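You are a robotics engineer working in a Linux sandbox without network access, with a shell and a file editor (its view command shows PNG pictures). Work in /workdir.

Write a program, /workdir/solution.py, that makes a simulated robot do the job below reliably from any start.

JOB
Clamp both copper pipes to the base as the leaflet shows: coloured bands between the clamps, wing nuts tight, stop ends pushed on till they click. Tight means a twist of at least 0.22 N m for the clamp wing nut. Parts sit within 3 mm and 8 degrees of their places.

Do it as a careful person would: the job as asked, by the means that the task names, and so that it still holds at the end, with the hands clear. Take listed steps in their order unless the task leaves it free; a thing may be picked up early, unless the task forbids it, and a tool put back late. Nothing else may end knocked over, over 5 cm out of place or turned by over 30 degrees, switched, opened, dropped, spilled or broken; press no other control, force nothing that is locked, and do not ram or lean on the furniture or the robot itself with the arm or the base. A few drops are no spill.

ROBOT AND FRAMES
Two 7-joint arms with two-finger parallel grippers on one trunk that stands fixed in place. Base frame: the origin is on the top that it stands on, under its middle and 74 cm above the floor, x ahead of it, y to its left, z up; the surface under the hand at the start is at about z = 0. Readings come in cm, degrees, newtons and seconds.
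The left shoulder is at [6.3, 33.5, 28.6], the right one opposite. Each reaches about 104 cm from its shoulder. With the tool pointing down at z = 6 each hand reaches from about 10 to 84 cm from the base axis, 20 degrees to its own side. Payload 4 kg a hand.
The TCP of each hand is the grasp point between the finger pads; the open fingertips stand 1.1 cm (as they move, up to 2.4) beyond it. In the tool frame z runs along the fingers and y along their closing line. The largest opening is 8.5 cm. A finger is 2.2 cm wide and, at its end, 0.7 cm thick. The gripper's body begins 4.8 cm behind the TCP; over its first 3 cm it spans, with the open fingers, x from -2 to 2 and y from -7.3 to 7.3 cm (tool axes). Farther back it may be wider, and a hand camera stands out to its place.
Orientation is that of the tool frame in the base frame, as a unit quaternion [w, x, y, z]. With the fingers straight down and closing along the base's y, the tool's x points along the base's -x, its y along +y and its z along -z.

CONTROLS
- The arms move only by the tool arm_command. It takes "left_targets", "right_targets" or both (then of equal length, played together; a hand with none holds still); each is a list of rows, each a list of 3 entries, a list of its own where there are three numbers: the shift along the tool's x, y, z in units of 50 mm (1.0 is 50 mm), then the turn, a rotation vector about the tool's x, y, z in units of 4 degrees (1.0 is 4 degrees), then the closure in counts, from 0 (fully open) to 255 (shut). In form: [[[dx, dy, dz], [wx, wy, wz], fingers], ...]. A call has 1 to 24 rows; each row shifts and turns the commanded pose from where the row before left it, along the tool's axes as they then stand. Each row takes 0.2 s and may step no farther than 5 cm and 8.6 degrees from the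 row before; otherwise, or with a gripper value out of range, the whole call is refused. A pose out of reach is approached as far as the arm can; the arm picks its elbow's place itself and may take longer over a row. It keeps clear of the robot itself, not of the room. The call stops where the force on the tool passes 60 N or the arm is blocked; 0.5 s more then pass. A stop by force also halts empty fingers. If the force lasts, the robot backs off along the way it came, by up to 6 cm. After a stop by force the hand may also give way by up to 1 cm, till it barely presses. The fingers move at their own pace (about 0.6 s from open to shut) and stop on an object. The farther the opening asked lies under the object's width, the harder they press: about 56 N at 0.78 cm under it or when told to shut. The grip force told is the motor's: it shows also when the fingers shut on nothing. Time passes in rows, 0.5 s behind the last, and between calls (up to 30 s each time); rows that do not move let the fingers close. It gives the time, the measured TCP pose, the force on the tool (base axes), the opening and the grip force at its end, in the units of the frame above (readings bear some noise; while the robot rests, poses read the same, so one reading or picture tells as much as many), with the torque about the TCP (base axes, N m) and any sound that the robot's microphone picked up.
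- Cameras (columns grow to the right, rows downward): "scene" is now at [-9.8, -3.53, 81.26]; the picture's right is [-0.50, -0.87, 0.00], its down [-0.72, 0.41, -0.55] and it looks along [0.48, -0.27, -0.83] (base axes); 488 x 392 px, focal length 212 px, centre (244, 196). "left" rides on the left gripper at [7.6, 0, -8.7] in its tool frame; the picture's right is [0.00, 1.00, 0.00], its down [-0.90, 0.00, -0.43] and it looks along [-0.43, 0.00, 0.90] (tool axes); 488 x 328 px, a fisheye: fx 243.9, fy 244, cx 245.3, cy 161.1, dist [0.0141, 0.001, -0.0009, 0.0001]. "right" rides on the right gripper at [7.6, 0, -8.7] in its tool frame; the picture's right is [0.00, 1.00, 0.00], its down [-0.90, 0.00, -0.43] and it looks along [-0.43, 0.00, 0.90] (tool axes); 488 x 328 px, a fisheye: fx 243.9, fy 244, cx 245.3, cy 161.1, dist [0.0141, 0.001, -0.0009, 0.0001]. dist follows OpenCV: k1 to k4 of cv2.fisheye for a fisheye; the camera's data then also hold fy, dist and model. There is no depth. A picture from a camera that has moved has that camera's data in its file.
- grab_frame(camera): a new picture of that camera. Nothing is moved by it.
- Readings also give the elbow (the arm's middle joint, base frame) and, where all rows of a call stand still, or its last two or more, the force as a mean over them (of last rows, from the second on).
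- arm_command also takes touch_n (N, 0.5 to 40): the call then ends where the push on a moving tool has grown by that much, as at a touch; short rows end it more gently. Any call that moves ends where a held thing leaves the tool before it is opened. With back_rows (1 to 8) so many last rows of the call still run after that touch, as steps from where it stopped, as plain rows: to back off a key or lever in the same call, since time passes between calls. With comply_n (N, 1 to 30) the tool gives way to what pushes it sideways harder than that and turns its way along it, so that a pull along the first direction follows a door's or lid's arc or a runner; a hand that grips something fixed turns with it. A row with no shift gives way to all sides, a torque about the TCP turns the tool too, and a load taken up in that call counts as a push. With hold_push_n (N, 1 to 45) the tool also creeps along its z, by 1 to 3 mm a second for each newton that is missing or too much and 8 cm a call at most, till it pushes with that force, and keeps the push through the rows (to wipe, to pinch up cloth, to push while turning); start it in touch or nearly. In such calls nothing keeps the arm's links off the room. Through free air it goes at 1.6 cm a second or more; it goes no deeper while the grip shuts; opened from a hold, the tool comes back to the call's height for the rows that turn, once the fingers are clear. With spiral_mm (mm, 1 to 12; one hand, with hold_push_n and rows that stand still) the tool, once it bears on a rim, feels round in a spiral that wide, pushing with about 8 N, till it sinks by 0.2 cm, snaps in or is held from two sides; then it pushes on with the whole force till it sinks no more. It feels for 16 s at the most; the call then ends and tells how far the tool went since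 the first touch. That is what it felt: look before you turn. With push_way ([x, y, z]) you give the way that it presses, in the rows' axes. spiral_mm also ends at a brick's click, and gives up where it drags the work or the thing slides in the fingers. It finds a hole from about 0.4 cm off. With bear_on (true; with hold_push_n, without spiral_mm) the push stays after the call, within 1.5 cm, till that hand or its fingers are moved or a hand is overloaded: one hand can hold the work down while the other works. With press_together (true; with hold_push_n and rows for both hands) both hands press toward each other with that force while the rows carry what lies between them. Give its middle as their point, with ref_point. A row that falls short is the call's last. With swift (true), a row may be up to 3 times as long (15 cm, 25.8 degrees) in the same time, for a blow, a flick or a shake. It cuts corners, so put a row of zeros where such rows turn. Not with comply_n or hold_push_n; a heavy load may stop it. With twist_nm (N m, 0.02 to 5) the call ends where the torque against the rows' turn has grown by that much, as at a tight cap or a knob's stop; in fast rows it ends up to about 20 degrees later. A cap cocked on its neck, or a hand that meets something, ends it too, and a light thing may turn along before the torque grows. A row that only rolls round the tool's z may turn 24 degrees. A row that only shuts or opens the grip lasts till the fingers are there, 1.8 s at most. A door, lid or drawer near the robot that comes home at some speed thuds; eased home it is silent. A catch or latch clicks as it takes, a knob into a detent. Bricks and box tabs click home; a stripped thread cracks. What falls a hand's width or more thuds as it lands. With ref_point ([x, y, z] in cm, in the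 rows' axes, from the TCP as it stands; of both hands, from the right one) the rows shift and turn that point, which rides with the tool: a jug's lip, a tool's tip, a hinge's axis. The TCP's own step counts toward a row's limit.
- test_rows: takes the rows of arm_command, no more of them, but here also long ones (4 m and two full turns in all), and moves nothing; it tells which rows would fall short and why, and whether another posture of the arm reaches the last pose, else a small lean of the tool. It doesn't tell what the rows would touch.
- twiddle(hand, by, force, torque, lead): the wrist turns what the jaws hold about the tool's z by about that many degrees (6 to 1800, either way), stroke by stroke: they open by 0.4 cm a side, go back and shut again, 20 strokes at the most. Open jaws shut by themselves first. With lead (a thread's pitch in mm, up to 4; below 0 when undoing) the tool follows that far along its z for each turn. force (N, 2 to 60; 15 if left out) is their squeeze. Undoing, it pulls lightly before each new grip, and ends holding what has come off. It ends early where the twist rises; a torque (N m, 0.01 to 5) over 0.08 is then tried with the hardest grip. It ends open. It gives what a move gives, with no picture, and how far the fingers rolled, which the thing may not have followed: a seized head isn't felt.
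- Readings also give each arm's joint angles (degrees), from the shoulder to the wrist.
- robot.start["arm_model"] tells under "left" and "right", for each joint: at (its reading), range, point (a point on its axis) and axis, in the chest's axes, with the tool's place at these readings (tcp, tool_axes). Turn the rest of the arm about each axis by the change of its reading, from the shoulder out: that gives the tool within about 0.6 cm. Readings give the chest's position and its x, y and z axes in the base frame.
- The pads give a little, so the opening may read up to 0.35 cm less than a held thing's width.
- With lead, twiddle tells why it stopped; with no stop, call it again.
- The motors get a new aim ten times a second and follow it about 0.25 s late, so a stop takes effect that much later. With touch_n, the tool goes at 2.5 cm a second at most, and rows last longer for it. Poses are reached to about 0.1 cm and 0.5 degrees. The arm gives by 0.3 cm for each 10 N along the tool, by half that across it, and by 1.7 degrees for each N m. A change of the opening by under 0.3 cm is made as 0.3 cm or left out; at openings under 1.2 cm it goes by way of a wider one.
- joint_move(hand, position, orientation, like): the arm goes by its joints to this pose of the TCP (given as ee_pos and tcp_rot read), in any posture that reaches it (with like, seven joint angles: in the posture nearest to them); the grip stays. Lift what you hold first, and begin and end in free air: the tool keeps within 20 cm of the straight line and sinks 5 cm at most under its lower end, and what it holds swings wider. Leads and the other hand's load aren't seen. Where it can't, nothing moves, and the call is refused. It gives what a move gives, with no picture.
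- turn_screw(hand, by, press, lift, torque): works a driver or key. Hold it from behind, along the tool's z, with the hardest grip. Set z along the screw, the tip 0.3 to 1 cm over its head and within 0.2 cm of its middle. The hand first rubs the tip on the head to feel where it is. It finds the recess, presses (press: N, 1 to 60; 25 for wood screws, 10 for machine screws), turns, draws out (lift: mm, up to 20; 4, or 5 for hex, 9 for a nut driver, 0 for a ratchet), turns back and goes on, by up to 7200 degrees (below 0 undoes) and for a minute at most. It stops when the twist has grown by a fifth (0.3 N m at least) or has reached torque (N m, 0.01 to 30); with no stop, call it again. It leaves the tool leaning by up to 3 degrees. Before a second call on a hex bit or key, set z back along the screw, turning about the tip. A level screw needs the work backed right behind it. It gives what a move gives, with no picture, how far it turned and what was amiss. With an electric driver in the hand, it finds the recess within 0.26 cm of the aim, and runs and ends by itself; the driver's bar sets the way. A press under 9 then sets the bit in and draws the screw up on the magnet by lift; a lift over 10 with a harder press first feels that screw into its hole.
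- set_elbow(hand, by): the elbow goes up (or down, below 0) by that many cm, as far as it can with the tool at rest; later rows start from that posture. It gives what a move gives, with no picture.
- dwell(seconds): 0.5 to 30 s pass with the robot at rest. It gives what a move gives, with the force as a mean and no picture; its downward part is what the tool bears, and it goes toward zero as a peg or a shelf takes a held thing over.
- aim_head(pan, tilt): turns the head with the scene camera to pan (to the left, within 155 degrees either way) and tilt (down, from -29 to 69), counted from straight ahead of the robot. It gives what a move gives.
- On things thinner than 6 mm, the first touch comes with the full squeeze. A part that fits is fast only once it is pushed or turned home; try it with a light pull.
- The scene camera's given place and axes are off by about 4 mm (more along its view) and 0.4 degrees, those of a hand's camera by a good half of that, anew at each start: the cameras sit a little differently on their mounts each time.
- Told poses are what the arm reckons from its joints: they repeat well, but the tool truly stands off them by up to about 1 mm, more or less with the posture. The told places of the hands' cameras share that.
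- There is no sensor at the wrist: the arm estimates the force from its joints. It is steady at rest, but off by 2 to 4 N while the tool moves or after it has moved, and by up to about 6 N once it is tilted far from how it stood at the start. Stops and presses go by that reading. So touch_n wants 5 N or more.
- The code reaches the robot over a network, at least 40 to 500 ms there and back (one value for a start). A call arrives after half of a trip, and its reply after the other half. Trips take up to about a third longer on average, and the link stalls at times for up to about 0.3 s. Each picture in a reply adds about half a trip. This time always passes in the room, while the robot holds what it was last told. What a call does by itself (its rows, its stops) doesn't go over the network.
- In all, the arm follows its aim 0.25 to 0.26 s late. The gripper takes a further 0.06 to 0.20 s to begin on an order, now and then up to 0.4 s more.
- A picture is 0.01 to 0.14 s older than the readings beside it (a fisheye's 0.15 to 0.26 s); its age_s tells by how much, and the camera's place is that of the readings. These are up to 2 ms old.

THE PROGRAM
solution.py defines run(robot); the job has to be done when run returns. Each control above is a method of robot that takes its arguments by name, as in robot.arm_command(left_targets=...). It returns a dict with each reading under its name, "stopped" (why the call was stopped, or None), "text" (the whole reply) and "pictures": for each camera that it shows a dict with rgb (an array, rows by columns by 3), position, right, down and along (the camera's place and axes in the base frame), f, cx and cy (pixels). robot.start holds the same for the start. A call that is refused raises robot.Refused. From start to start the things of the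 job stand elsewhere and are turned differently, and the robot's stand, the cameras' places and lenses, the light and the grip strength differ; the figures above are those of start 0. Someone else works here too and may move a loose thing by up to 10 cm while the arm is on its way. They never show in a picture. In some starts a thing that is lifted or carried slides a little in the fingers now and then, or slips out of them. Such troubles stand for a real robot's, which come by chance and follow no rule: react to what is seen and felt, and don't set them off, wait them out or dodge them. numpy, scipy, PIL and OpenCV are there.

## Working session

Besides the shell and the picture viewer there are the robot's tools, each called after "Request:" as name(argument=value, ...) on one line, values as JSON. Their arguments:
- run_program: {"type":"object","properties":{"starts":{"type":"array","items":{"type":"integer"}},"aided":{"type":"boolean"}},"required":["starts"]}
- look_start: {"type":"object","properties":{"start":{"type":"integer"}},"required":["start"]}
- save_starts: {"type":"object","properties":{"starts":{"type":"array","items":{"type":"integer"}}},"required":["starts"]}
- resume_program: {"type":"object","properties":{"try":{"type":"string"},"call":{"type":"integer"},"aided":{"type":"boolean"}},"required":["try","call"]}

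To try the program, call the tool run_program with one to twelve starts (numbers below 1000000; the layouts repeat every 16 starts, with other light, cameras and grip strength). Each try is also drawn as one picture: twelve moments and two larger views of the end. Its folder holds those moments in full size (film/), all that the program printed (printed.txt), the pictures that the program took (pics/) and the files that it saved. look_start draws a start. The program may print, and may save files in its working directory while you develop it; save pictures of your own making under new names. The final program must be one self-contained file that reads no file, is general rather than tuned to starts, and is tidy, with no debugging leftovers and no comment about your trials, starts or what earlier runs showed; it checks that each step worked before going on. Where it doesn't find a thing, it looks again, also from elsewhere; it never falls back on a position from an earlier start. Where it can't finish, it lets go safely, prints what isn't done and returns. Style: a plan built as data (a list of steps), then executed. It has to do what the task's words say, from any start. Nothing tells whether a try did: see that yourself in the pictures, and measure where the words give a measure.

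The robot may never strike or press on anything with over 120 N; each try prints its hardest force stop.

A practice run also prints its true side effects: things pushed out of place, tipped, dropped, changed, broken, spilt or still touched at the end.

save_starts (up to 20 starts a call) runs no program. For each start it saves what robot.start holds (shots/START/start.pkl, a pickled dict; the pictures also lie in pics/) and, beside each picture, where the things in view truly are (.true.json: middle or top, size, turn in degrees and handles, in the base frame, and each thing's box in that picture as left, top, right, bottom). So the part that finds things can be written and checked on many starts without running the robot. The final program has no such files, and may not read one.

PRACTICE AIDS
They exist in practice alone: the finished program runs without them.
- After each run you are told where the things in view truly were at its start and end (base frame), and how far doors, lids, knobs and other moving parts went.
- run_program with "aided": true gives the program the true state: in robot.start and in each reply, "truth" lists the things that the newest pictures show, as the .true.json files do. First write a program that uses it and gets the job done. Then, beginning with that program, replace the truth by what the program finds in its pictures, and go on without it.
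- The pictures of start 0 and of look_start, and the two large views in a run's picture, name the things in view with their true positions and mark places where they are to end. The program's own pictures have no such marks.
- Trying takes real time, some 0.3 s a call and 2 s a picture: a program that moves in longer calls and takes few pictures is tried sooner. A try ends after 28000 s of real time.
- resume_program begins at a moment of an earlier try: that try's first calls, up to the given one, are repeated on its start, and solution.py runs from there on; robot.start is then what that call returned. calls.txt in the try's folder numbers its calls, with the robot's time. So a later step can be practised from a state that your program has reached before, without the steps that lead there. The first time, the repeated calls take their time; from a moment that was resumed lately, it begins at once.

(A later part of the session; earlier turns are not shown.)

```bash
cd /workdir; cat src/a_geometry.py src/b_shapes.py src/f_bench.py
```

```text
"""Clamp two copper pipes to their base as the leaflet shows.

The hand cameras find the parts and measure them against shape models. The job is a
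list of steps (make_plan); each step fetches a part, fits it and checks the result.
Lengths are in cm, angles in degrees, forces in N; poses are 4 x 4 matrices.
"""
import contextlib
import itertools
from dataclasses import dataclass

import cv2
import numpy as np
from scipy import ndimage
from scipy.spatial import ConvexHull, Delaunay, cKDTree
from scipy.spatial.distance import cdist
from scipy.spatial.transform import Rotation


# ---------------------------------------------------------------- geometry

X, Y, Z = np.eye(3)
inv = np.linalg.inv


def length(vectors):
    return np.linalg.norm(vectors, axis=-1)


def unit(vectors):
    vectors = np.asarray(vectors, float)
    return vectors / (length(vectors)[..., None] + 1e-12)


def wrap(angle, period=360.0):
    return (angle + period / 2) % period - period / 2


def pose(shift=(0, 0, 0), turn=(0, 0, 0)):
    """The pose with this shift and rotation vector (or a stack of such poses)."""
    rotation = Rotation.from_rotvec(np.radians(turn)).as_matrix()
    result = np.zeros(np.broadcast_shapes(np.shape(shift), np.shape(turn))[:-1] + (4, 4))
    result[..., :3, :3], result[..., :3, 3], result[..., 3, 3] = rotation, shift, 1
    return result


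def turned(x=0.0, y=0.0, z=0.0):
    return pose(turn=(x, y, z))


def raised(frame, height):
    return pose(Z * height) @ frame


def turn_of(frame):
    return np.degrees(Rotation.from_matrix(frame[..., :3, :3]).as_rotvec())


def levelled(frame):
    """The level pose on the table under this one."""
    return pose(frame[:3, 3] * (1, 1, 0), Z * np.degrees(np.arctan2(frame[1, 0], frame[0, 0])))


def apply(frame, points):
    return points @ np.swapaxes(frame[..., :3, :3], -1, -2) + frame[..., None, :3, 3]


def apart(first, second):
    """Distance and angle between two poses."""
    return length(first[..., :3, 3] - second[..., :3, 3]), length(turn_of(inv(first) @ second))


def grid(*axes):
    return np.array(list(itertools.product(*axes)), float)


DOWN = turned(y=180)


# ---------------------------------------------------------------- shapes of the things

WOOD, GREY, GREEN, RED, BLUE, COPPER, BRASS, DARK = range(8)


class Convex:
    """The hull of outlines (corners, height) stacked along an axis. `axes` names their two axes, then that one."""

    numbers = itertools.count(1)

    def __init__(self, layers, tone, axes='xyz'):
        corners = np.array([(*corner, height) for outline, height in layers for corner in outline])
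        planes = np.unique(ConvexHull(corners).equations.round(5), axis=0)
        faces = np.array([next(self.numbers) for _ in planes])
        if len(layers[0][0]) > 8:
            sides = np.abs(planes[:, 2]) < 0.9
            faces[sides] = faces[sides][0]
        order = [axes.index(axis) for axis in 'xyz']
        self.corners, self.normals, self.offsets = corners[:, order], planes[:, order], planes[:, 3]
        self.faces = faces * 8 + tone

    def span(self, origin, rays):
        """Nearness (1 / distance) and face where each ray enters, and where it leaves."""
        gap = self.normals @ origin + self.offsets
        scaled = -self.normals / np.where(np.abs(gap) < 1e-6, -1e-6, gap)[:, None]
        outside, rows = gap >= 1e-6, np.arange(len(rays))
        if not outside.any():
            return np.zeros((4, len(rays)), int)
        front, rear = rays @ scaled[outside].T, rays @ scaled[~outside].T
        first, last = front.argmin(1), rear.argmax(1)
        return front[rows, first], self.faces[outside][first], rear[rows, last], self.faces[~outside][last]


def prism(outline, low, high, tone, axes='xyz'):
    return Convex([(outline, low), (outline, high)], tone, axes)


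def circle(radius, centre=(0, 0), sides=20):
    angles = (np.arange(sides) + 0.5) * 2 * np.pi / sides
    return np.stack([np.cos(angles), np.sin(angles)], 1) * radius / np.cos(np.pi / sides) + centre


def block(x, y, low, high, tone):
    return prism(grid((-x, x), (-y, y)), low, high, tone)


class Shape:
    """A union of solids, each a convex body followed by those that are cut out of it."""

    def __init__(self, *solids):
        self.solids = solids
        self.corners = np.vstack([solid[0].corners for solid in solids])
        self.low, self.high = self.corners.min(0), self.corners.max(0)

    def cast(self, origin, rays):
        """Nearness and face of the first hit of each ray; both are 0 for a miss."""
        nearness, faces = np.zeros(len(rays)), np.zeros(len(rays), int)
        for body, *cuts in self.solids:
            near, face, far, _ = body.span(origin, rays)
            rows = np.flatnonzero(near > np.maximum(far, 0))
            near, face = near[rows], face[rows]
            for enter, _, leave, wall in [cut.span(origin, rays[rows]) for cut in cuts] * 2:
                hollow = (enter >= near) & (near > leave)
                near, face = np.where(hollow, leave, near), np.where(hollow, wall, face)
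            hit = near > np.maximum(far[rows], nearness[rows])
            nearness[rows[hit]], faces[rows[hit]] = near[hit], face[hit]
        return nearness, faces


STUD_Y, STUD_TOP, BASE_TOP = 6.0, 5.6, 0.8
GROOVE_X, PIPE_Z = 1.85, 2.62
BARE_END, BRASS_END = 16.4, 12.2


def arrow(side, tone):
    shaft = grid((4.51, 4.99), (-2.4, 7.5))
    head = np.array([(3.95, -2.4), (5.55, -2.4), (4.75, -7.45)])
    return [[prism(side * outline, BASE_TOP - 0.01, BASE_TOP + 0.004, tone)] for outline in (shaft, head)]


def wing(side):
    outline = np.array([(0.7, 0.15), (1.15, 0.25), (1.9, 1.05), (1.95, 1.85), (1.55, 2.2), (1.1, 1.95), (0.65, 0.9)])
    return [prism(outline * (side, 1), -0.15, 0.15, GREY, 'yzx')]


def pipe_shape(band):
    """The origin is the middle of the band; x runs to the bare end."""
    pieces = [(1.1, 3, BARE_END, COPPER), (1.12, -3, 3, band), (1.1, -9.9, -3, COPPER),
              (1.38, -10.8, -9.9, BRASS), (1.25, -BRASS_END, -10.8, BRASS)]
    return Shape(*[[prism(circle(radius), low, high, tone, 'yzx')] for radius, low, high, tone in pieces])


BASE_SHAPE = Shape([block(5.74, 9.93, 0, BASE_TOP, GREY)], *arrow(1, BLUE), *arrow(-1, RED),
                   *[[prism(circle(0.4, (0, y)), BASE_TOP, STUD_TOP, GREY)] for y in (-STUD_Y, STUD_Y)])
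SHELL_SHAPE = Shape([block(1.5, 3.35, -0.9, 0.9, GREEN), prism(circle(0.475), -1, 1, DARK),
                     *[prism(circle(1.13, (y, 0.95)), -2, 2, GREEN, 'yzx') for y in (-GROOVE_X, GROOVE_X)]])
PLATE_SHAPE = Shape([block(1.5, 3.75, -0.5, 0.5, GREY), block(2, 3.45, -1, 0.2, GREY), prism(circle(0.5), -1, 1, GREY)])
NUT_SHAPE = Shape([Convex([(circle(0.8), 0), (circle(0.7), 1)], GREY), prism(circle(0.43), -1, 2, GREY)], wing(1), wing(-1))
SOCKET = [Convex([(circle(r, sides=8), x) for r, x in layers], GREY, 'yzx')
          for layers in (((1.29, -1.6), (1.06, -1.28)), ((1.06, -1.6), (1.06, 0.8)))]
CAP_SHAPE = Shape([Convex([(circle(r, sides=8), x) for r, x in ((1.55, -1.4), (1.55, 1.2), (1.33, 1.4))], GREY, 'yzx'), *SOCKET],
                  [prism(circle(1.5), -1.5, -1.4, GREY, 'yzx'), *SOCKET])

COLUMNS = ((4.9, (6, 33), 34), (4.9, (6, -33), 34), (5.6, (0, 0), 9))
TRUNK_SHAPE = Shape(*[[prism(circle(radius, centre), 0, height, GREY)] for radius, centre, height in COLUMNS],
                    [prism(grid((-6, 8), (-3, 3)), 6, 13, DARK)])


def tip_reach(opening):
    """How far the fingertips stand beyond the TCP."""
    return float(np.interp(opening, (0, 1.8, 3.5, 5.2, 7.0, 8.5), (2.43, 2.43, 2.33, 2.05, 1.6, 1.1)))


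def gripper_shape(opening):
    """What the gripper hides from its own camera, in the tool frame."""
    y, z = opening / 2, tip_reach(opening) - 0.15
    finger = np.array([(y - 0.03, z), (y + 0.85, z), (y + 1.6, z - 3.4), (y - 0.03, z - 4)])
    links = np.array([(y, z - 4.1), (y + 3.3, z - 4.4), (4.2 + y / 2, -8), (0.6, -8)])
    return Shape([block(2.6, 4.2, -12, -5.9, DARK)],
                 *[[prism(outline * (side, 1), -half, half, DARK, 'yzx')]
                   for outline, half in ((finger, 1.1), (links, 1.9)) for side in (-1, 1)])


# ---------------------------------------------------------------- kinds of parts

@dataclass(eq=False)
class Grasp:
    """A tool pose in a part's frame and the width between the fingers."""
    tool: np.ndarray
    width: float
    penalty: float
    final: bool


def grasps(rest, width, centre, depth, leans=(0, -15, 15, -30, 30, -45, 45), floor=0.2, final=30, penalty=0):
    """Grasps from above, closing along y, on a part that lies on the table at the pose `rest`.

    The fingertips reach `depth` past `centre` but stay `floor` over the table. Up to a lean of
    `final` degrees the part can be fitted with them.
    """
    found = []
    for lean, half_turn in itertools.product(leans, (0, 180)):
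        tool = pose(centre) @ turned(y=lean) @ DOWN @ turned(z=half_turn)
        reach = min(depth, (centre[2] - floor - abs(tool[2, 0])) / -tool[2, 2])
        tool = inv(rest) @ tool @ pose(Z * (reach - tip_reach(width)))
        found.append(Grasp(tool, width, penalty + 0.8 * abs(lean), abs(lean) <= final))
    return found


@dataclass(eq=False)
class Kind:
    """How a kind of part looks, lies on the table and is held.

    `tipping` lists further poses in which it may be let go, each with the rest that it then tips into.
    """
    name: str
    shape: Shape
    tone: int
    area: tuple
    rests: list
    symmetries: list
    grasps: list
    tipping: tuple = ()


@dataclass(eq=False)
class Part:
    kind: Kind
    pose: np.ndarray
    score: float = 1.0

    @property
    def centre(self):
        return self.pose[:3, 3]

    @property
    def corners(self):
        return apply(self.pose, self.kind.shape.corners)

    def nearest_rest(self):
        """The way to lie on the table that takes the least turning."""
        ups = [(self.pose @ symmetry)[2, :3] for symmetry in self.kind.symmetries]
        return min(self.kind.rests[::-1], key=lambda rest: length(rest[2, :3] - ups).min())

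    def spheres(self):
        """A row of spheres (x, y, z, radius) that hold the part."""
        low, high = self.kind.shape.low, self.kind.shape.high
        along = np.eye(3)[np.argmax(high - low)] * (high - low)
        centres = (low + high) / 2 + np.linspace(-0.45, 0.45, int(length(along) / 2.5) + 1)[:, None] * along
        return [(*centre, length(high - low - along) / 2) for centre in apply(self.pose, centres)]


def lying(shape, *turns):
    """Poses in which the shape, turned by each of these rotation vectors, stands on the table."""
    return [raised(frame, -apply(frame, shape.corners)[:, 2].min()) for frame in pose(turn=turns)]


HALF_TURN = [np.eye(4), turned(z=180)]


def slab_kind(name, shape, tone, area):
    """Shells and plates: held by their ends, or by their sides to be moved or turned over."""
    rests = lying(shape, (0, 0, 0), (0, 180, 0), (0, 90, 0))
    width, span, _ = shape.high - shape.low
    holds = []
    for rest in rests:
        holds += grasps(rest, span, rest[:3, 3], 0.55)
    for rest in rests[:2]:
        holds += grasps(turned(z=90) @ rest, width, rest[:3, 3], 0.4, (0, -25, 25), final=-1, penalty=10)
    return Kind(name, shape, tone, area, rests, HALF_TURN, holds)


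def pipe_kind(name, band):
    rests = [pose(Z * 1.9), pose(Z * 1.2)]
    return Kind(name, pipe_shape(band), band, (5, 22), rests, [np.eye(4)], grasps(rests[0], 2.2, Z * 1.9, 0.55, (0, -15, 15)))


def nut_kind():
    """A nut that lies on its side is stood up first: taken at a lean by the fingers' corners and turned."""
    upright, fallen, leaning = lying(NUT_SHAPE, (0, 0, 0), (0, 113, 0), (0, 20, 0))
    wings = apply(fallen, np.array([[0, 0, 1.45]]))[0]
    holds = grasps(upright, 3.9, Z * 1.45, 0.95, (0, -15, 15), final=0)
    holds += grasps(fallen, 3.9, wings, 0.4, (0, -15, 15), floor=0.1, final=-1)
    holds += grasps(fallen, 3.9, wings + (-0.56, 0, 0.47), 0.3, (40,), floor=0.12, final=-1)
    return Kind('wing nut', NUT_SHAPE, GREY, (1.2, 9), [upright, fallen], HALF_TURN, holds, ((leaning, upright),))


def cap_kind():
    rests = lying(CAP_SHAPE, (0, 0, 0), (0, 90, 0), (0, -90, 0))
    holds = [hold for rest in rests for hold in grasps(rest, 3.05, rest[:3, 3], 1.0, final=15)]
    return Kind('stop end', CAP_SHAPE, GREY, (6, 19), rests, [turned(x=45 * i) for i in range(8)], holds)


BASE = Kind('base', BASE_SHAPE, GREY, (170, 330), [np.eye(4)], [np.eye(4)], [])
SHELL = slab_kind('clamp shell', SHELL_SHAPE, GREEN, (7, 34))
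PLATE = slab_kind('cover plate', PLATE_SHAPE, GREY, (4, 36))
RED_PIPE, BLUE_PIPE = pipe_kind('red pipe', RED), pipe_kind('blue pipe', BLUE)
PIPES = (RED_PIPE, BLUE_PIPE)
NUT, CAP = nut_kind(), cap_kind()
LOOSE_KINDS = (SHELL, PLATE, RED_PIPE, BLUE_PIPE, NUT, CAP)


# ---------------------------------------------------------------- what is known of the bench

FIXED = (0, 1)
SITE = np.array([5.0, 21.5])
SURE = 0.62


class Bench:
    """The base with the parts fitted to it (posed in its frame) and the loose parts.

    `bare` maps where the table was seen free, `field` where it is sure to be: among the things that lay on it.
    """

    def __init__(self):
        self.base = None
        self.fitted = []
        self.loose = []
        self.bare = np.zeros(MAP.shape[:2], bool)
        self.field = np.zeros(MAP.shape[:2], bool)
        self.fixtures = [box(np.eye(4), (-300, -300, -50), (300, 300, 0)), box(np.eye(4), (-4, -3, 6), (8, 3, 12.5)),
                         box(pose((-1, 0, 10), (0, -7, 0)), (-3.5, -3.5, 0), (3.5, 3.5, 80))]
        self.fixtures += [box(pose((*centre, 0), Z * angle), (-r - 1, -r / 2, 0), (r + 1, r / 2, height + 2))
                          for r, centre, height in COLUMNS for angle in (0, 45, 90, 135)]

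    def assembly(self, but=None):
        """The base and what is on it, as (shape, pose)."""
        return [(BASE_SHAPE, self.base)] + [(part.kind.shape, self.base @ part.pose) for part in self.fitted if part is not but]

    def in_stock(self, kind):
        return [part for part in self.loose if part.kind is kind and part.score > SURE]

    def within(self, points, half_size):
        """Whether the points lie over a rectangle about the base's middle."""
        return (np.abs(apply(inv(self.base), points)[..., :2]) < half_size).all(-1)

    def bulky(self):
        taken = ~self.bare
        if self.base is not None:
            taken &= ~self.within(MAP, (7.5, 11.5))
        return ndimage.binary_opening(taken, np.ones((7, 7)))

    def boxes(self, but=None, assembly=True):
        def around(part, frame):
            return box(frame @ part.pose, part.kind.shape.low - 0.2, part.kind.shape.high + 0.2)

        boxes = self.fixtures + [around(part, np.eye(4)) for part in self.loose if part is not but and part.score > SURE]
        if assembly and self.base is not None:
            boxes += [box(self.base, (-5.9, -10.1, 0), (5.9, 10.1, BASE_TOP))]
            boxes += [box(self.base, (-0.5, y - 0.5, 0), (0.5, y + 0.5, STUD_TOP)) for y in (-STUD_Y, STUD_Y)]
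            boxes += [around(part, self.base) for part in self.fitted]
        return boxes

    def note_fixtures(self):
        """Add the pipes' holders and the leaflet, which leans back behind the base, to what is kept clear of."""
        self.fixtures += [box(levelled(part.pose), (-5.5, -2.4, 0), (10, 2.4, 1.1))
                          for part in self.loose if part.kind in PIPES and part.score > SURE]
        things = [Part(BASE, self.base)] + [part for part in self.loose if part.score > 0.8]
        self.field = Delaunay(np.vstack([part.corners[:, :2] for part in things])).find_simplex(MAP[..., :2]) >= 0
        x, y = self.base[:2, 3]
        behind = self.bulky() & (MAP[..., 0] > x + 10) & (np.abs(MAP[..., 1] - y) < 11)
        columns = np.flatnonzero(behind.any(0))
        if len(columns) > 10:
            edge = MAP[behind.argmax(0)[columns], columns]
            slope, front = np.polyfit(edge[:, 1] - y, edge[:, 0], 1)
            foot = pose((front - 1, y, 0), Z * -np.degrees(np.arctan(slope)))
            self.fixtures.append(box(foot @ turned(y=35), (0, -33, 0), (20, 33, 34)))
            self.bare |= (np.abs(apply(inv(foot), MAP)[..., :2] - (3, 0)) < (3, 33)).all(-1)

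    def notice(self, view, near, within):
        """Bring the map, and the list of loose parts within a distance of a place, up to date from a view."""
        finder = Finder(view, [(TRUNK_SHAPE, np.eye(4))] + self.assembly())

        def look_up(image, points):
            pixels = np.clip(np.round(view.project(points)).astype(int), 0, view.size - 1)
            return image[pixels[..., 1], pixels[..., 0]]

        wood = finder.seen & ~grown(finder.tones != WOOD, 1)
        self.bare |= look_up(wood, MAP) & (length(MAP - view.camera[:3, 3]) < 1.8 * view.camera[2, 3])
        self.loose = [part for part in self.loose if length(part.centre[:2] - near[:2]) > within
                      or look_up(wood, (part.corners + part.corners.mean(0)) / 2).mean() < 0.8]
        found = finder.parts(LOOSE_KINDS, near, within)
        for part in found:
            rivals = [old for old in self.loose if length(old.corners.mean(0)[:2] - part.corners.mean(0)[:2]) < 2.4]
            if all(part.score > old.score - 0.05 for old in rivals):
                self.loose = [old for old in self.loose if old not in rivals] + [part]
        return found

    def measure_base(self, view, others=()):
        others = [*others, *self.assembly()[1:]]
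        spread = (0.3, 0.3, 0.1, 0.4, 0.4, 2)
        near = [(0.6, 0.15)] * 2 + [FIXED] * 3 + [(3, 1)]
        wide = [(12, 0.6)] * 2 + [FIXED] * 3 + [(24, 4)]
        level = levelled(self.base)
        base, support = track(view, BASE_SHAPE, level, near, spread, others)
        if support < 0.7:
            base = track(view, BASE_SHAPE, level, wide, spread, others)[0]
            base, support = track(view, BASE_SHAPE, base, near, spread, others)
        if support < 0.7:
            raise Mishap('the base is not seen where it was')
        self.base = base

    def free_spots(self, part, shoulder):
        """Places on the bare table, clear of the job's site and handy for an arm, the best first."""
        taken = (~self.bare & (length(MAP - part.centre) > 4)) | self.within(MAP, SITE + (2, 1))
        for other in self.loose:
            if other is not part:
                taken[cell_of(np.array(other.spheres()))] = True
        room = ndimage.distance_transform_edt(~taken)
        size = length(part.corners - part.centre).max()
        cost = (np.abs(length(MAP[..., :2] - shoulder[:2]) - 42) + 0.2 * length(MAP - self.base[:3, 3])
                - 3 * np.minimum(room, size + 7))
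        cost[(room < size + 3) | ~self.field] = np.inf
        spots = []
        while len(spots) < 2 and np.isfinite(cost.min()):
            spots.append(MAP[np.unravel_index(cost.argmin(), cost.shape)])
            cost[length(MAP - spots[-1]) < 12] = np.inf
        return spots
```

```bash
cd /workdir; cat src/c_view.py src/d_find.py; cat dev/log.py
```

```text
# ---------------------------------------------------------------- pictures and model fitting

def sample(image, pixels):
    flat = pixels.reshape(-1, pixels.shape[-2], 2).astype(np.float32)
    values = cv2.remap(image, flat[..., 0], flat[..., 1], cv2.INTER_CUBIC)
    return values.reshape(pixels.shape[:-1] + image.shape[2:])


class View:
    """A picture of a hand's fisheye camera. `mount` corrects the camera's told pose."""

    def __init__(self, picture, tool, opening, mount):
        self.rgb = picture['rgb'].astype(np.float32)
        self.size = np.array(self.rgb.shape[1::-1])
        self.focal = np.array([picture['f'], picture['fy']])
        self.centre = np.array([picture['cx'], picture['cy']])
        self.warp = [*picture['dist'][::-1], 1]
        axes = np.transpose([picture['right'], picture['down'], picture['along']])
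        self.told = pose(picture['position'], turn_of(axes))
        self.camera = self.told @ mount
        self.tool = tool
        self.gripper = (gripper_shape(opening), tool)

    def project(self, points, camera=None):
        local = apply(inv(self.camera if camera is None else camera), points)
        radius = length(local[..., :2]) + 1e-9
        angle = np.arctan2(radius, local[..., 2])
        scale = angle * np.polyval(self.warp, angle ** 2) / radius
        return local[..., :2] * scale[..., None] * self.focal + self.centre

    def rays(self, pixels):
        flat = (pixels - self.centre) / self.focal
        radius = angle = length(flat) + 1e-9
        for _ in range(3):
            angle = radius / np.polyval(self.warp, angle ** 2)
        local = np.concatenate([flat * (np.sin(angle) / radius)[..., None], np.cos(angle)[..., None]], -1)
        return local @ self.camera[:3, :3].T

    def on_level(self, pixels, height):
        """Where the pixels' rays meet a level plane."""
        rays, eye = self.rays(pixels), self.camera[:3, 3]
        return eye + rays * ((height - eye[2]) / np.minimum(rays[..., 2], -1e-3))[..., None]

    def inside(self, pixels, border=4):
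        """Whether the pixels lie in the picture and short of its black corners."""
        in_frame = ((pixels >= border) & (pixels < self.size - border)).all(-1)
        return in_frame & (length((pixels - self.centre) / self.focal) < 1.04)

    def cast(self, rays, things):
        """Nearness, face and index of the first of the things (shape, pose) that each ray meets."""
        hits = [shape.cast(inv(frame)[:3] @ self.camera[:, 3], rays @ frame[:3, :3]) for shape, frame in things]
        nearness, faces = (np.array(values) for values in zip(*hits))
        first, rows = nearness.argmax(0), np.arange(len(rays))
        return nearness[first, rows], faces[first, rows], first

    def window(self, pixels, count, margin=3):
        """A grid of at most about `count` pixels over the given ones, and its spacing."""
        low = np.clip(pixels.min(0) - margin, 0, self.size - 3)
        high = np.clip(pixels.max(0) + margin, low + 2, self.size - 1)
        step = max(0.7, np.sqrt(np.prod(high - low) / count))
        return np.stack(np.meshgrid(*(np.arange(a, b, step) for a, b in zip(low, high))), -1), step


class Outline:
    """The edges that a shape at a pose shows in a view: points of the shape and their normals in the picture."""

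    def __init__(self, view, shape, frame, others=()):
        self.view = view
        things = [(shape, frame), view.gripper, *others]

        def probe(pixels):
            nearness, faces, first = view.cast(view.rays(pixels), things)
            return nearness, np.where(first == 0, faces, -1)

        window, step = view.window(view.project(apply(frame, shape.corners)), 9000)
        labels = probe(window.reshape(-1, 2))[1].reshape(window.shape[:2])
        across, down = labels[:, :-1] != labels[:, 1:], labels[:-1] != labels[1:]
        ends = np.array([np.vstack([window[:, :-1][across], window[:-1][down]]),
                         np.vstack([window[:, 1:][across], window[1:][down]])])
        first = np.r_[labels[:, :-1][across], labels[:-1][down]]
        rows = np.arange(len(first))
        for _ in range(5):
            middle = ends.mean(0)
            ends[(probe(middle)[1] != first).astype(int), rows] = middle
        nearness, labels = (values.reshape(2, -1) for values in probe(ends.reshape(-1, 2)))
        front = nearness.argmax(0)
        pixels = ends.mean(0)
        keep = (labels[front, rows] > 0) & view.inside(pixels)
        pixels, nearness, labels = pixels[keep], nearness.max(0)[keep], np.sort(labels, 0)[:, keep]

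        # An edge's direction is that in which its neighbours between the same two faces lie.
        near = cKDTree(np.c_[pixels, labels.T * 100]).query_ball_point(np.c_[pixels, labels.T * 100], 2.6 * step)
        places = pixels @ (1, 1j)
        spokes = [(places[group] - place) ** 2 for group, place in zip(near, places)]
        heading = np.array([spoke.sum() / (np.abs(spoke).sum() + 1e-9) for spoke in spokes])
        keep = np.flatnonzero(np.abs(heading) > 0.8)
        stride = 1 + len(keep) // 400
        keep = keep[np.argsort(places[keep])][::stride]
        self.spacing = step * stride
        angle = np.angle(heading[keep]) / 2
        self.normals = np.stack([-np.sin(angle), np.cos(angle)], 1)
        self.points = apply(inv(frame), view.camera[:3, 3] + view.rays(pixels[keep]) / nearness[keep, None])

    def project(self, frame, camera=None):
        return self.view.project(apply(frame, self.points), camera)

    def contrast(self, pixels, image, width=0.6):
        return length(sample(image, pixels + width * self.normals) - sample(image, pixels - width * self.normals))

    def strength(self, frames, blur=1.0):
        """How much edge the picture shows along the outline, for each of a stack of poses."""
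        contrast = self.contrast(self.project(frames), cv2.GaussianBlur(self.view.rgb, (0, 0), blur), blur)
        return (contrast ** 2 / (contrast ** 2 + 25 ** 2)).mean(-1)

    def seek(self, pixels, reach):
        """The picture's edges within reach of the pixels along the normals, and which were found."""
        offsets = np.arange(-reach - 0.25, reach + 0.3, 0.25)
        lines = pixels + offsets[:, None, None] * self.normals
        along = self.normals[:, ::-1] * (1, -1)
        contrast = sum(self.contrast(lines + side * along, self.view.rgb) for side in (-0.8, 0, 0.8)) / 3
        before, at, after = contrast[:-2], contrast[1:-1], contrast[2:]
        merit = at * (at >= before) * (at > after) * np.exp(-0.5 * (offsets[1:-1, None] / reach) ** 2)
        best = merit.argmax(0), np.arange(len(pixels))
        bend = np.minimum(before[best] - 2 * at[best] + after[best], -1e-6)
        shift = offsets[1:-1][best[0]] + np.clip(0.125 * (before[best] - after[best]) / bend, -0.25, 0.25)
        return pixels + shift[:, None] * self.normals, merit[best] > 7

    def support(self, frame):
        """The share of the outline that has an edge of the picture right on it."""
        return self.seek(self.project(frame), 1.0)[1].sum() / max(len(self.points), 1)


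def nudged(frame, change, axes=np.eye(4)):
    """The pose after a shift and a turn about its own origin, both given in `axes`."""
    change = np.asarray(change, float)
    origin = pose(frame[:3, 3], turn_of(axes))
    return origin @ pose(change[..., :3], change[..., 3:6]) @ inv(origin) @ frame


def fit(outlines, frame, spread, axes=np.eye(4), reaches=(3, 2, 1.5)):
    """Lay outlines onto their pictures' edges.

    Returns the change of the pose (see nudged) and of the cameras' mount, six numbers each;
    `spread` tells how large each may be expected to be.
    """
    spread = np.r_[spread, np.zeros(12 - len(spread))]
    free = np.flatnonzero(spread)
    change = np.zeros(12)

    def project(values):
        mount = pose(values[6:9], values[9:])
        return [outline.project(nudged(frame, values, axes), outline.view.camera @ mount) for outline in outlines]

    normals = np.vstack([outline.normals for outline in outlines])
    for reach in reaches:
        pixels = project(change)
        edges, found = map(np.concatenate, zip(*[o.seek(p, reach) for o, p in zip(outlines, pixels)]))
        pixels = np.vstack(pixels)
        slopes = np.array([((np.vstack(project(change + 0.01 * np.eye(12)[i])) - pixels) * normals).sum(1) * 100
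                           for i in free]).T
        miss, step = ((edges - pixels) * normals).sum(1), np.zeros(len(free))
        for _ in range(8):
            weights = found / (1 + ((miss - slopes @ step) / (0.25 * reach)) ** 2)
            matrix = (slopes.T * weights) @ slopes + np.diag(spread[free] ** -2.0)
            step = np.linalg.solve(matrix, (slopes.T * weights) @ miss - change[free] / spread[free] ** 2)
        change[free] += step
    return change


# ---------------------------------------------------------------- finding parts

def tones_of(rgb):
    """Each pixel's tone, judged against the wood around it."""
    red, green, blue = np.moveaxis(cv2.GaussianBlur(rgb, (0, 0), 0.6) + 4, -1, 0)
    traits = np.stack([(red - blue) / (red + blue), (red - green) / (red + green), np.log(red + green)], -1)
    wood = ((traits > (0.12, 0.01, 5)) & (traits < (0.45, 0.16, 7))).all(-1)
    wood &= traits[..., 0] >= np.percentile(traits[wood, 0], 85) if wood.any() else False
    for _ in range(3):
        usual = np.median(traits[wood], 0) if wood.any() else np.zeros(3)
        wood = (np.abs(traits - usual) < (0.08, 0.04, 0.4)).all(-1)
    weighted = cv2.blur(np.dstack([traits * wood[..., None], wood]).astype(np.float32), (55, 55))
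    local = (weighted[..., :3] + 0.02 * usual) / (weighted[..., 3:] + 0.02)
    warmer, redder, lighter = np.moveaxis(traits - local, -1, 0)
    glare = (red > 250) & (traits[..., 0] > 0.4 * usual[0])
    tones = np.full(red.shape, WOOD, np.uint8)
    tones[(warmer + 0.17 * np.minimum(lighter, 0) < -0.09) & ~glare] = GREY
    tones[(redder > 0.08) & (warmer > 0.08)] = COPPER
    tones[(warmer > 0.2) & (redder < 0.07)] = BRASS
    tones[(lighter < -1.2) & (tones != COPPER)] = DARK
    tones[(green > 1.15 * red) & (green > 1.12 * blue)] = GREEN
    tones[(blue > 1.5 * red) & (blue > 1.15 * green)] = BLUE
    tones[(red > 1.9 * green) & (green < 1.4 * blue)] = RED
    return tones


def tone_credit():
    """What a pixel counts, by the tone expected (row) and the tone seen (column)."""
    credit = 0.5 + 0.5 * np.eye(8)
    credit[DARK] = credit[:, DARK] = credit[RED, COPPER] = 1
    credit[RED, (GREY, BLUE, DARK)] = credit[BLUE, (GREY, RED, COPPER, DARK)] = -0.5
    credit[WOOD] = credit[:, WOOD] = 0
    return credit


CREDIT = tone_credit()


def grown(mask, pixels):
    size = 2 * int(round(pixels)) + 1
    return cv2.dilate(mask.astype(np.uint8), cv2.getStructuringElement(cv2.MORPH_ELLIPSE, (size, size))) > 0


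class Finder:
    """Recognises parts that lie on the table in a view. `known` things (shape, pose) are masked out."""

    def __init__(self, view, known=()):
        self.view, self.known = view, list(known)
        self.tones = tones_of(view.rgb)
        rows, columns = np.indices(self.tones.shape)
        self.pixels = np.stack([columns, rows], -1).astype(float)
        coarse = self.pixels[1::3, 1::3]
        hidden = view.cast(view.rays(coarse.reshape(-1, 2)), [view.gripper, *known])[1].reshape(coarse.shape[:2]) > 0
        hidden = cv2.resize(hidden.astype(np.uint8), tuple(view.size), interpolation=cv2.INTER_NEAREST)
        self.seen = view.inside(self.pixels, 1) & ~grown(hidden, 2)

    def blobs(self, tone):
        """Patches of a tone: their mask, place and area on the table."""
        mask = self.tones == tone
        if tone == GREY:
            mask = (mask | (self.tones == DARK)) & ~grown((self.tones == GREEN) | (self.tones == BLUE), 2)
        mask &= self.seen
        labels, _ = ndimage.label(ndimage.binary_fill_holes(grown(mask, 1)), np.ones((3, 3)))
        for label in np.flatnonzero(np.bincount(labels[mask], minlength=1) > 20):
            blob = ndimage.binary_fill_holes((labels == label) & mask)
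            middle = self.pixels[blob].mean(0)
            place, right, below = self.view.on_level(middle + [(0, 0), (1, 0), (0, 1)], 1.0)
            yield blob, place, blob.sum() * length(np.cross(right - place, below - place))

    def parts(self, kinds, near, within):
        """The parts of these kinds that lie within a distance of a place."""
        found = []
        for tone in {kind.tone for kind in kinds}:
            for blob, place, area in self.blobs(tone):
                if length(place[:2] - near[:2]) < within:
                    steepness = unit(self.view.camera[:3, 3] - place)[2]
                    guesses = [guess for kind in kinds if kind.tone == tone and kind.area[0] < area < kind.area[1] / steepness
                               for guess in self.guesses(kind, blob)]
                    found += self.best(guesses, blob)
        return found

    def overlap(self, kind, frame, blob, pixels):
        """How well the silhouette covers the blob (0 to 1), the share of it in sight and the pixels of its own tone."""
        tones = self.view.cast(self.view.rays(pixels), [(kind.shape, frame)])[1] % 8
        at = tuple(np.round(pixels[:, ::-1]).astype(int).T)
        seen, shown = self.seen[at], tones != WOOD
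        match = CREDIT[tones, self.tones[at]][seen].sum() / max((seen & (shown | blob[at])).sum(), 1)
        return match, seen[shown].sum() / max(shown.sum(), 1), pixels[seen & (tones == kind.tone)]

    def guesses(self, kind, blob):
        """For each way to lie and each heading: the part laid over the blob."""
        view, middle = self.view, self.pixels[blob].mean(0)
        ground = view.on_level(self.pixels[blob], 1.0)[:, :2]
        axis = np.linalg.eigh(np.cov(ground.T))[1][:, 1]
        step = 90 if kind.shape.high[:2].max() > 8 else 15
        headings = np.degrees(np.arctan2(axis[1], axis[0])) + np.arange(0, 360, step)
        for rest, heading in itertools.product(kind.rests, headings):
            level = apply(rest, kind.shape.corners)[:, 2].mean()
            frame = pose(view.on_level(middle, level) * (1, 1, 0), Z * heading) @ rest
            for _ in range(2):
                corners = np.vstack([view.project(apply(frame, kind.shape.corners)), self.pixels[blob][::7]])
                match, _, own = self.overlap(kind, frame, blob, view.window(corners, 90 * step / 2)[0].reshape(-1, 2))
                if len(own):
                    frame = pose(view.on_level(middle, level) - view.on_level(own.mean(0), level)) @ frame
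            yield Part(kind, frame, match)

    def best(self, guesses, blob):
        """Fit the likeliest guesses to the edges; returns a list of the best, or an empty one."""
        tried, rated = [], []
        guesses = sorted(guesses, key=lambda guess: -guess.score)
        for guess in guesses:
            if guess.score < max(0.35, guesses[0].score - 0.15) or len(tried) == 8:
                break
            if any(other.kind is guess.kind and apart(other.pose, guess.pose @ symmetry)[1] < 25
                   and abs(other.centre[2] - guess.centre[2]) < 0.3 for other in tried for symmetry in guess.kind.symmetries):
                continue
            tried.append(guess)
            rated.append(self.rate(guess, blob))
        merit, part = max(rated, key=lambda pair: pair[0], default=(0, None))
        return [part] if merit > 0 else []

    def rate(self, guess, blob):
        view, shape, frame = self.view, guess.kind.shape, guess.pose
        for reaches in ((3, 2), (1.5, 1.5)):
            outline = Outline(view, shape, frame, self.known)
            if len(outline.points) < 12:
                return 0, guess
            frame = nudged(frame, fit([outline], frame, (0.3, 0.3, 0.02, 0.2, 0.2, 6), reaches=reaches), np.eye(4))
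        corners = np.vstack([view.project(apply(frame, shape.corners)), self.pixels[blob][::7]])
        pixels = view.window(corners, 5000, 6)[0].reshape(-1, 2)
        match, in_sight, _ = self.overlap(guess.kind, frame, blob, pixels)
        at = tuple(np.round(pixels[:, ::-1]).astype(int).T)
        wood = (self.tones[at] == WOOD)[self.seen[at]].mean()
        if match < 0.38 or in_sight < 0.6 or wood < 0.2:
            return 0, guess
        edges = (outline.strength(frame, 0.6) - 0.3) * len(outline.points) * outline.spacing / np.sqrt(blob.sum())
        score = in_sight * (match + outline.support(frame)) / 2
        return match + 0.06 * edges, Part(guess.kind, socket_checked(view, frame) if guess.kind is CAP else frame, score)


def socket_checked(view, frame):
    """A stop end's pose, turned round if the end in sight proves to be the other one."""
    eye = apply(inv(frame), view.camera[None, :3, 3])[0]
    end, across = np.sign(eye[0]), np.linspace(-1.2, 1.2, 25)
    if unit(eye - 1.42 * end * X)[0] * end < 0.2:
        return frame
    spots = grid([1.42 * end], across, across)
    spots = spots[length(spots[:, 1:] * (1, 1.35)) < 1.21]
    light = np.log(np.maximum(sample(view.rgb, view.project(apply(frame, spots))).sum(-1), 0) + 10)
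    terms = np.c_[spots, spots[:, 2] ** 2]
    plain = np.std(light - terms @ np.linalg.lstsq(terms, light, rcond=None)[0]) < 0.06
    return frame if plain == (end > 0) else frame @ turned(z=180)


def tone_match(view, shape, frame, others):
    """How well the picture's tones bear out a shape at a pose, where the other things don't hide it (0 to 1)."""
    pixels = view.window(view.project(apply(frame, shape.corners)), 3000)[0].reshape(-1, 2)
    _, faces, first = view.cast(view.rays(pixels), [(shape, frame), view.gripper, *others])
    own = (first == 0) & (faces > 0) & view.inside(pixels)
    seen = tones_of(view.rgb)[tuple(np.round(pixels[own, ::-1]).astype(int).T)]
    return (seen == faces[own] % 8).sum() / max((seen != DARK).sum(), 50)


def track(view, shape, frame, ranges, spread, others=(), axes=None):
    """Find a shape near a pose by its edges. Returns its pose and the share of its outline that is borne out.

    `ranges` holds, for the three shifts and the three turns (in `axes`, else the shape's own),
    how far to search to either side and in what steps.
    """
    axes = frame if axes is None else axes
    steps = [np.arange(-round(far / step), round(far / step) + 1) * step for far, step in ranges]
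    shifts = pose(grid(*steps[:3]) @ axes[:3, :3].T)
    scale = view.focal[0] / length(frame[:3, 3] - view.camera[:3, 3])
    blur = max(1.0, 0.5 * scale * max(step * (far > 0) for far, step in ranges[:3]))

    def scanned(turn):
        tilted = nudged(frame, (0, 0, 0, *turn), axes)
        outline = Outline(view, shape, tilted, others)
        merit = outline.strength(shifts @ tilted, blur) if len(outline.points) >= 20 else np.zeros(1)
        return merit.max(), shifts[merit.argmax()] @ tilted

    def refined(guess):
        for reaches in ((2 * blur + 2, blur + 1.5), (2, 1.5), (1.5, 1.5)):
            outline = Outline(view, shape, guess, others)
            if len(outline.points) < 20:
                return guess, 0.0
            guess = nudged(guess, fit([outline], guess, spread, axes, reaches), axes)
        return guess, outline.support(guess)

    scans = sorted(map(scanned, grid(*steps[3:])), key=lambda scan: -scan[0])
    results = [refined(guess) for guess in [frame] + [guess for _, guess in scans[:3]]]
    return max(results, key=lambda result: result[1] - np.dot(apart(result[0], frame), (0.01, 0.001)))


# ---- development only: logging
import pickle, time, sys, base64, zlib, traceback
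REPLIES = []; STATES = {}; OUT = open('trace.txt', 'w'); CALLS = [0]; NOW = {}
def trace(*a):
    print(f"{CALLS[0]:4d} {NOW.get('t', 0):6.1f}", *a, file=OUT); OUT.flush()
def rnd(v, n=2): return (np.round(np.asarray(v, float), n) + 0).tolist()
def pz(T): return f'{rnd(T[:3, 3])}{rnd(turn_of(T), 0)}'
def dz(A, B): return f'{rnd(B[:3, 3] - A[:3, 3])}{rnd(turn_of(B @ inv(A)), 1)}'
_call = Link.call
def logged_call(self, control, **k):
    CALLS[0] += 1
    try: r = _call(self, control, **k)
    except Refusal as e:
        REPLIES.append((control, k, str(e))); trace('   REFUSED', control, str(e)[:200]); raise
    NOW.update(r)
    REPLIES.append((control, k, {**r, 'pictures': {c: {a: b for a, b in p.items() if a != 'rgb'} for c, p in (r.get('pictures') or {}).items()}}))
    if r.get('stopped') or r.get('heard'): trace('   *', control, str(r.get('stopped'))[:70], r.get('heard') or '')
    return r
Link.call = logged_call
def hook(cls, name, before=None, after=None):
    f = getattr(cls, name)
    def g(*a, **k):
        t = time.process_time(); b = before(*a, **k) if before else None
        r = f(*a, **k)
        s = after(r, b, *a, **k) if after else None
        t = time.process_time() - t
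        if s: trace(' ', name, s, f'cpu {t:.0f}' if t > 3 else '')
        return r
    setattr(cls, name, g)
def part_text(p): return f'{p.kind.name.split()[-1]} {rnd(p.centre, 1)} up{rnd(p.pose[2, :3], 1)} {p.score:.2f}'
def true_near(word, at):
    T = [t for t in NOW.get('truth') or [] if word in t['name']]
    if not T: return ''
    t = min(T, key=lambda t: length(np.subtract(t['centre'], at[:3, 3])))
    return f"TRUE {t['centre']} {t['yaw']} {t['tilt']}"
def word(kind): return {'red pipe': 'red b', 'blue pipe': 'blue b', 'stop end': 'stop'}.get(kind.name, kind.name.split()[-1])
SUPPORT = [0]
_track = track
def track(*a, **k):
    r = _track(*a, **k); SUPPORT[0] = round(r[1], 2); return r
hook(Handler, 'look_around', after=lambda r, b, s: f'base {pz(s.bench.base)} mounts {[pz(a.mount) for a in s.arms]}\n      ' + '\n      '.join(part_text(p) for p in s.bench.loose))
hook(Handler, 'choose', after=lambda r, b, *a: part_text(r))
hook(Handler, 'inspect', after=lambda r, b, s, arm, p: f'{arm.name} {part_text(r)} moved {rnd(apart(r.pose, p.pose), 1)} {true_near(word(r.kind), r.pose)}')
hook(Handler, 'take', after=lambda m, b, *a: f'{m.arm.name} lean {np.degrees(np.arccos(-(m.start @ m.grasp.tool)[2, 2].clip(-1, 1))):.0f} open {m.arm.opening} q{rnd(m.arm.joints, 0)} ' + ('final' if m.rest is None else f'stage {rnd(m.end[:3, 3], 0)}'))
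hook(Handler, 'measure_held', before=lambda s, arm, v: arm.held.pose, after=lambda r, b, s, arm, v: f'{dz(b, arm.held.pose)} s{SUPPORT[0]} at {rnd((v.tool @ arm.held.pose)[:3, 3])} {true_near(word(arm.held.kind), v.tool @ arm.held.pose)}')
hook(Bench, 'measure_base', before=lambda s, *a: s.base, after=lambda r, b, s, *a: f'{dz(b, s.base)} s{SUPPORT[0]} at {rnd(s.base[:3, 3])}')
hook(Handler, 'set_down', after=lambda r, *a: part_text(r))
hook(Handler, 'search', after=lambda r, b, s, kind, v: f'{kind.name} {r}')
hook(Handler, 'recover', before=lambda s: trace('  RECOVER', traceback.format_exc().strip().split('\n')[-1], [l.split(' in ')[-1] for l in traceback.format_exc().split('\n') if 'File' in l and ' in g' != l[-5:]]))
hook(Job, 'measure_fitted', before=lambda s, v, p, *a, **k: p.pose, after=lambda r, b, s, v, p, *a, **k: f'{r} {dz(b, p.pose)} s{SUPPORT[0]} {true_near(word(p.kind), s.bench.base @ p.pose)}')
hook(Job, 'feel_in', after=lambda r, b, s, arm, *a, **k: f'{dz(r, arm.tool)} F{rnd(arm.read("wrist_force"), 0)} q{rnd(arm.joints, 0)}')
hook(Job, 'draw_up', before=lambda *a: len(REPLIES), after=lambda r, b, s, a, free: f'{r} free {free} ' + ' '.join(f"{x[2][a.name + '_ft_torque'][2]}" for x in REPLIES[b:]) + f' o{a.opening} q{rnd(a.joints, 0)}')
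hook(Job, 'touch_end', after=lambda r, b, s, arm, *a: f'{pz(arm.tool)} F{rnd(arm.read("wrist_force"), 0)} q{rnd(arm.joints, 0)}')
hook(Job, 'shove', before=lambda *a: len(REPLIES), after=lambda r, b, s, arm, pipe, limit: f'{s.clicked()} ' + ' '.join(f"{x[2][arm.name + '_ee_pos'][1]:.1f}:{x[2][arm.name + '_wrist_force'][1]:.0f}/{x[2][s.other(arm).name + '_wrist_force'][1]:.0f}" for x in REPLIES[b:] if arm.name + '_targets' in x[1]))
KINDS = {k.name: k for k in LOOSE_KINDS}
def dump(job):
    b = job.bench; P = lambda L: [(p.kind.name, p.pose.copy(), p.score) for p in L]
    return dict(call=CALLS[0], base=b.base, fitted=P(b.fitted), loose=P(b.loose), bare=np.packbits(b.bare), field=np.packbits(b.field), fixtures=b.fixtures, mounts=[a.mount for a in job.arms], closures=[a.closure for a in job.arms])
def restore(job, s):
    b = job.bench; P = lambda L: [Part(KINDS[k], T, c) for k, T, c in L]
    b.base, b.fitted, b.loose, b.fixtures = s['base'], P(s['fitted']), P(s['loose']), s['fixtures']
    b.bare = np.unpackbits(s['bare'])[:b.bare.size].reshape(b.bare.shape) > 0
    b.field = np.unpackbits(s['field'])[:b.bare.size].reshape(b.bare.shape) > 0 if 'field' in s else (MAP[..., 0] > 12) & (MAP[..., 0] < 45) & (abs(MAP[..., 1] - b.base[1, 3]) < 35)
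    for a, m, c in zip(job.arms, s['mounts'], s['closures']): a.mount, a.closure = m, c
RESUME = None; STOP = None
_make_plan, _run = make_plan, run
def make_plan():
    plan = _make_plan()
    for i, step in enumerate(plan):
        def action(job, st, i=i, f=step.action):
            NOW['job'] = job
            if RESUME and i == RESUME['step'] and i not in STATES: restore(job, RESUME)
            STATES.setdefault(i, dict(dump(job), step=i)); trace(f'STEP {i}', st.text, f'cpu {time.process_time():.0f}')
            f(job, st)
        step.action = action
    return plan[RESUME['step'] if RESUME else 0:STOP]
def run(robot):
    if RESUME: robot.start = {**RESUME['start'], **robot.start}
    start = {k: v for k, v in robot.start.items() if k != 'pictures'}
    try: _run(robot)
    finally:
        trace('END', f'cpu {time.process_time():.0f}')
        pickle.dump(dict(start=start, replies=REPLIES, states=STATES, resume=RESUME), open('log.pkl', 'wb'))
_recover = Handler.recover; FAILS = [0]
def counted_recover(self):
    FAILS[0] += 1
    if FAILS[0] > MAX_FAILS: trace('GIVE UP', traceback.format_exc().strip().split('\n')[-1]); raise SystemExit
    _recover(self)
MAX_FAILS = 4
Handler.recover = counted_recover
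_run2 = run
def run(robot):
    try: _run2(robot)
    except SystemExit: print('dev: gave up')
```

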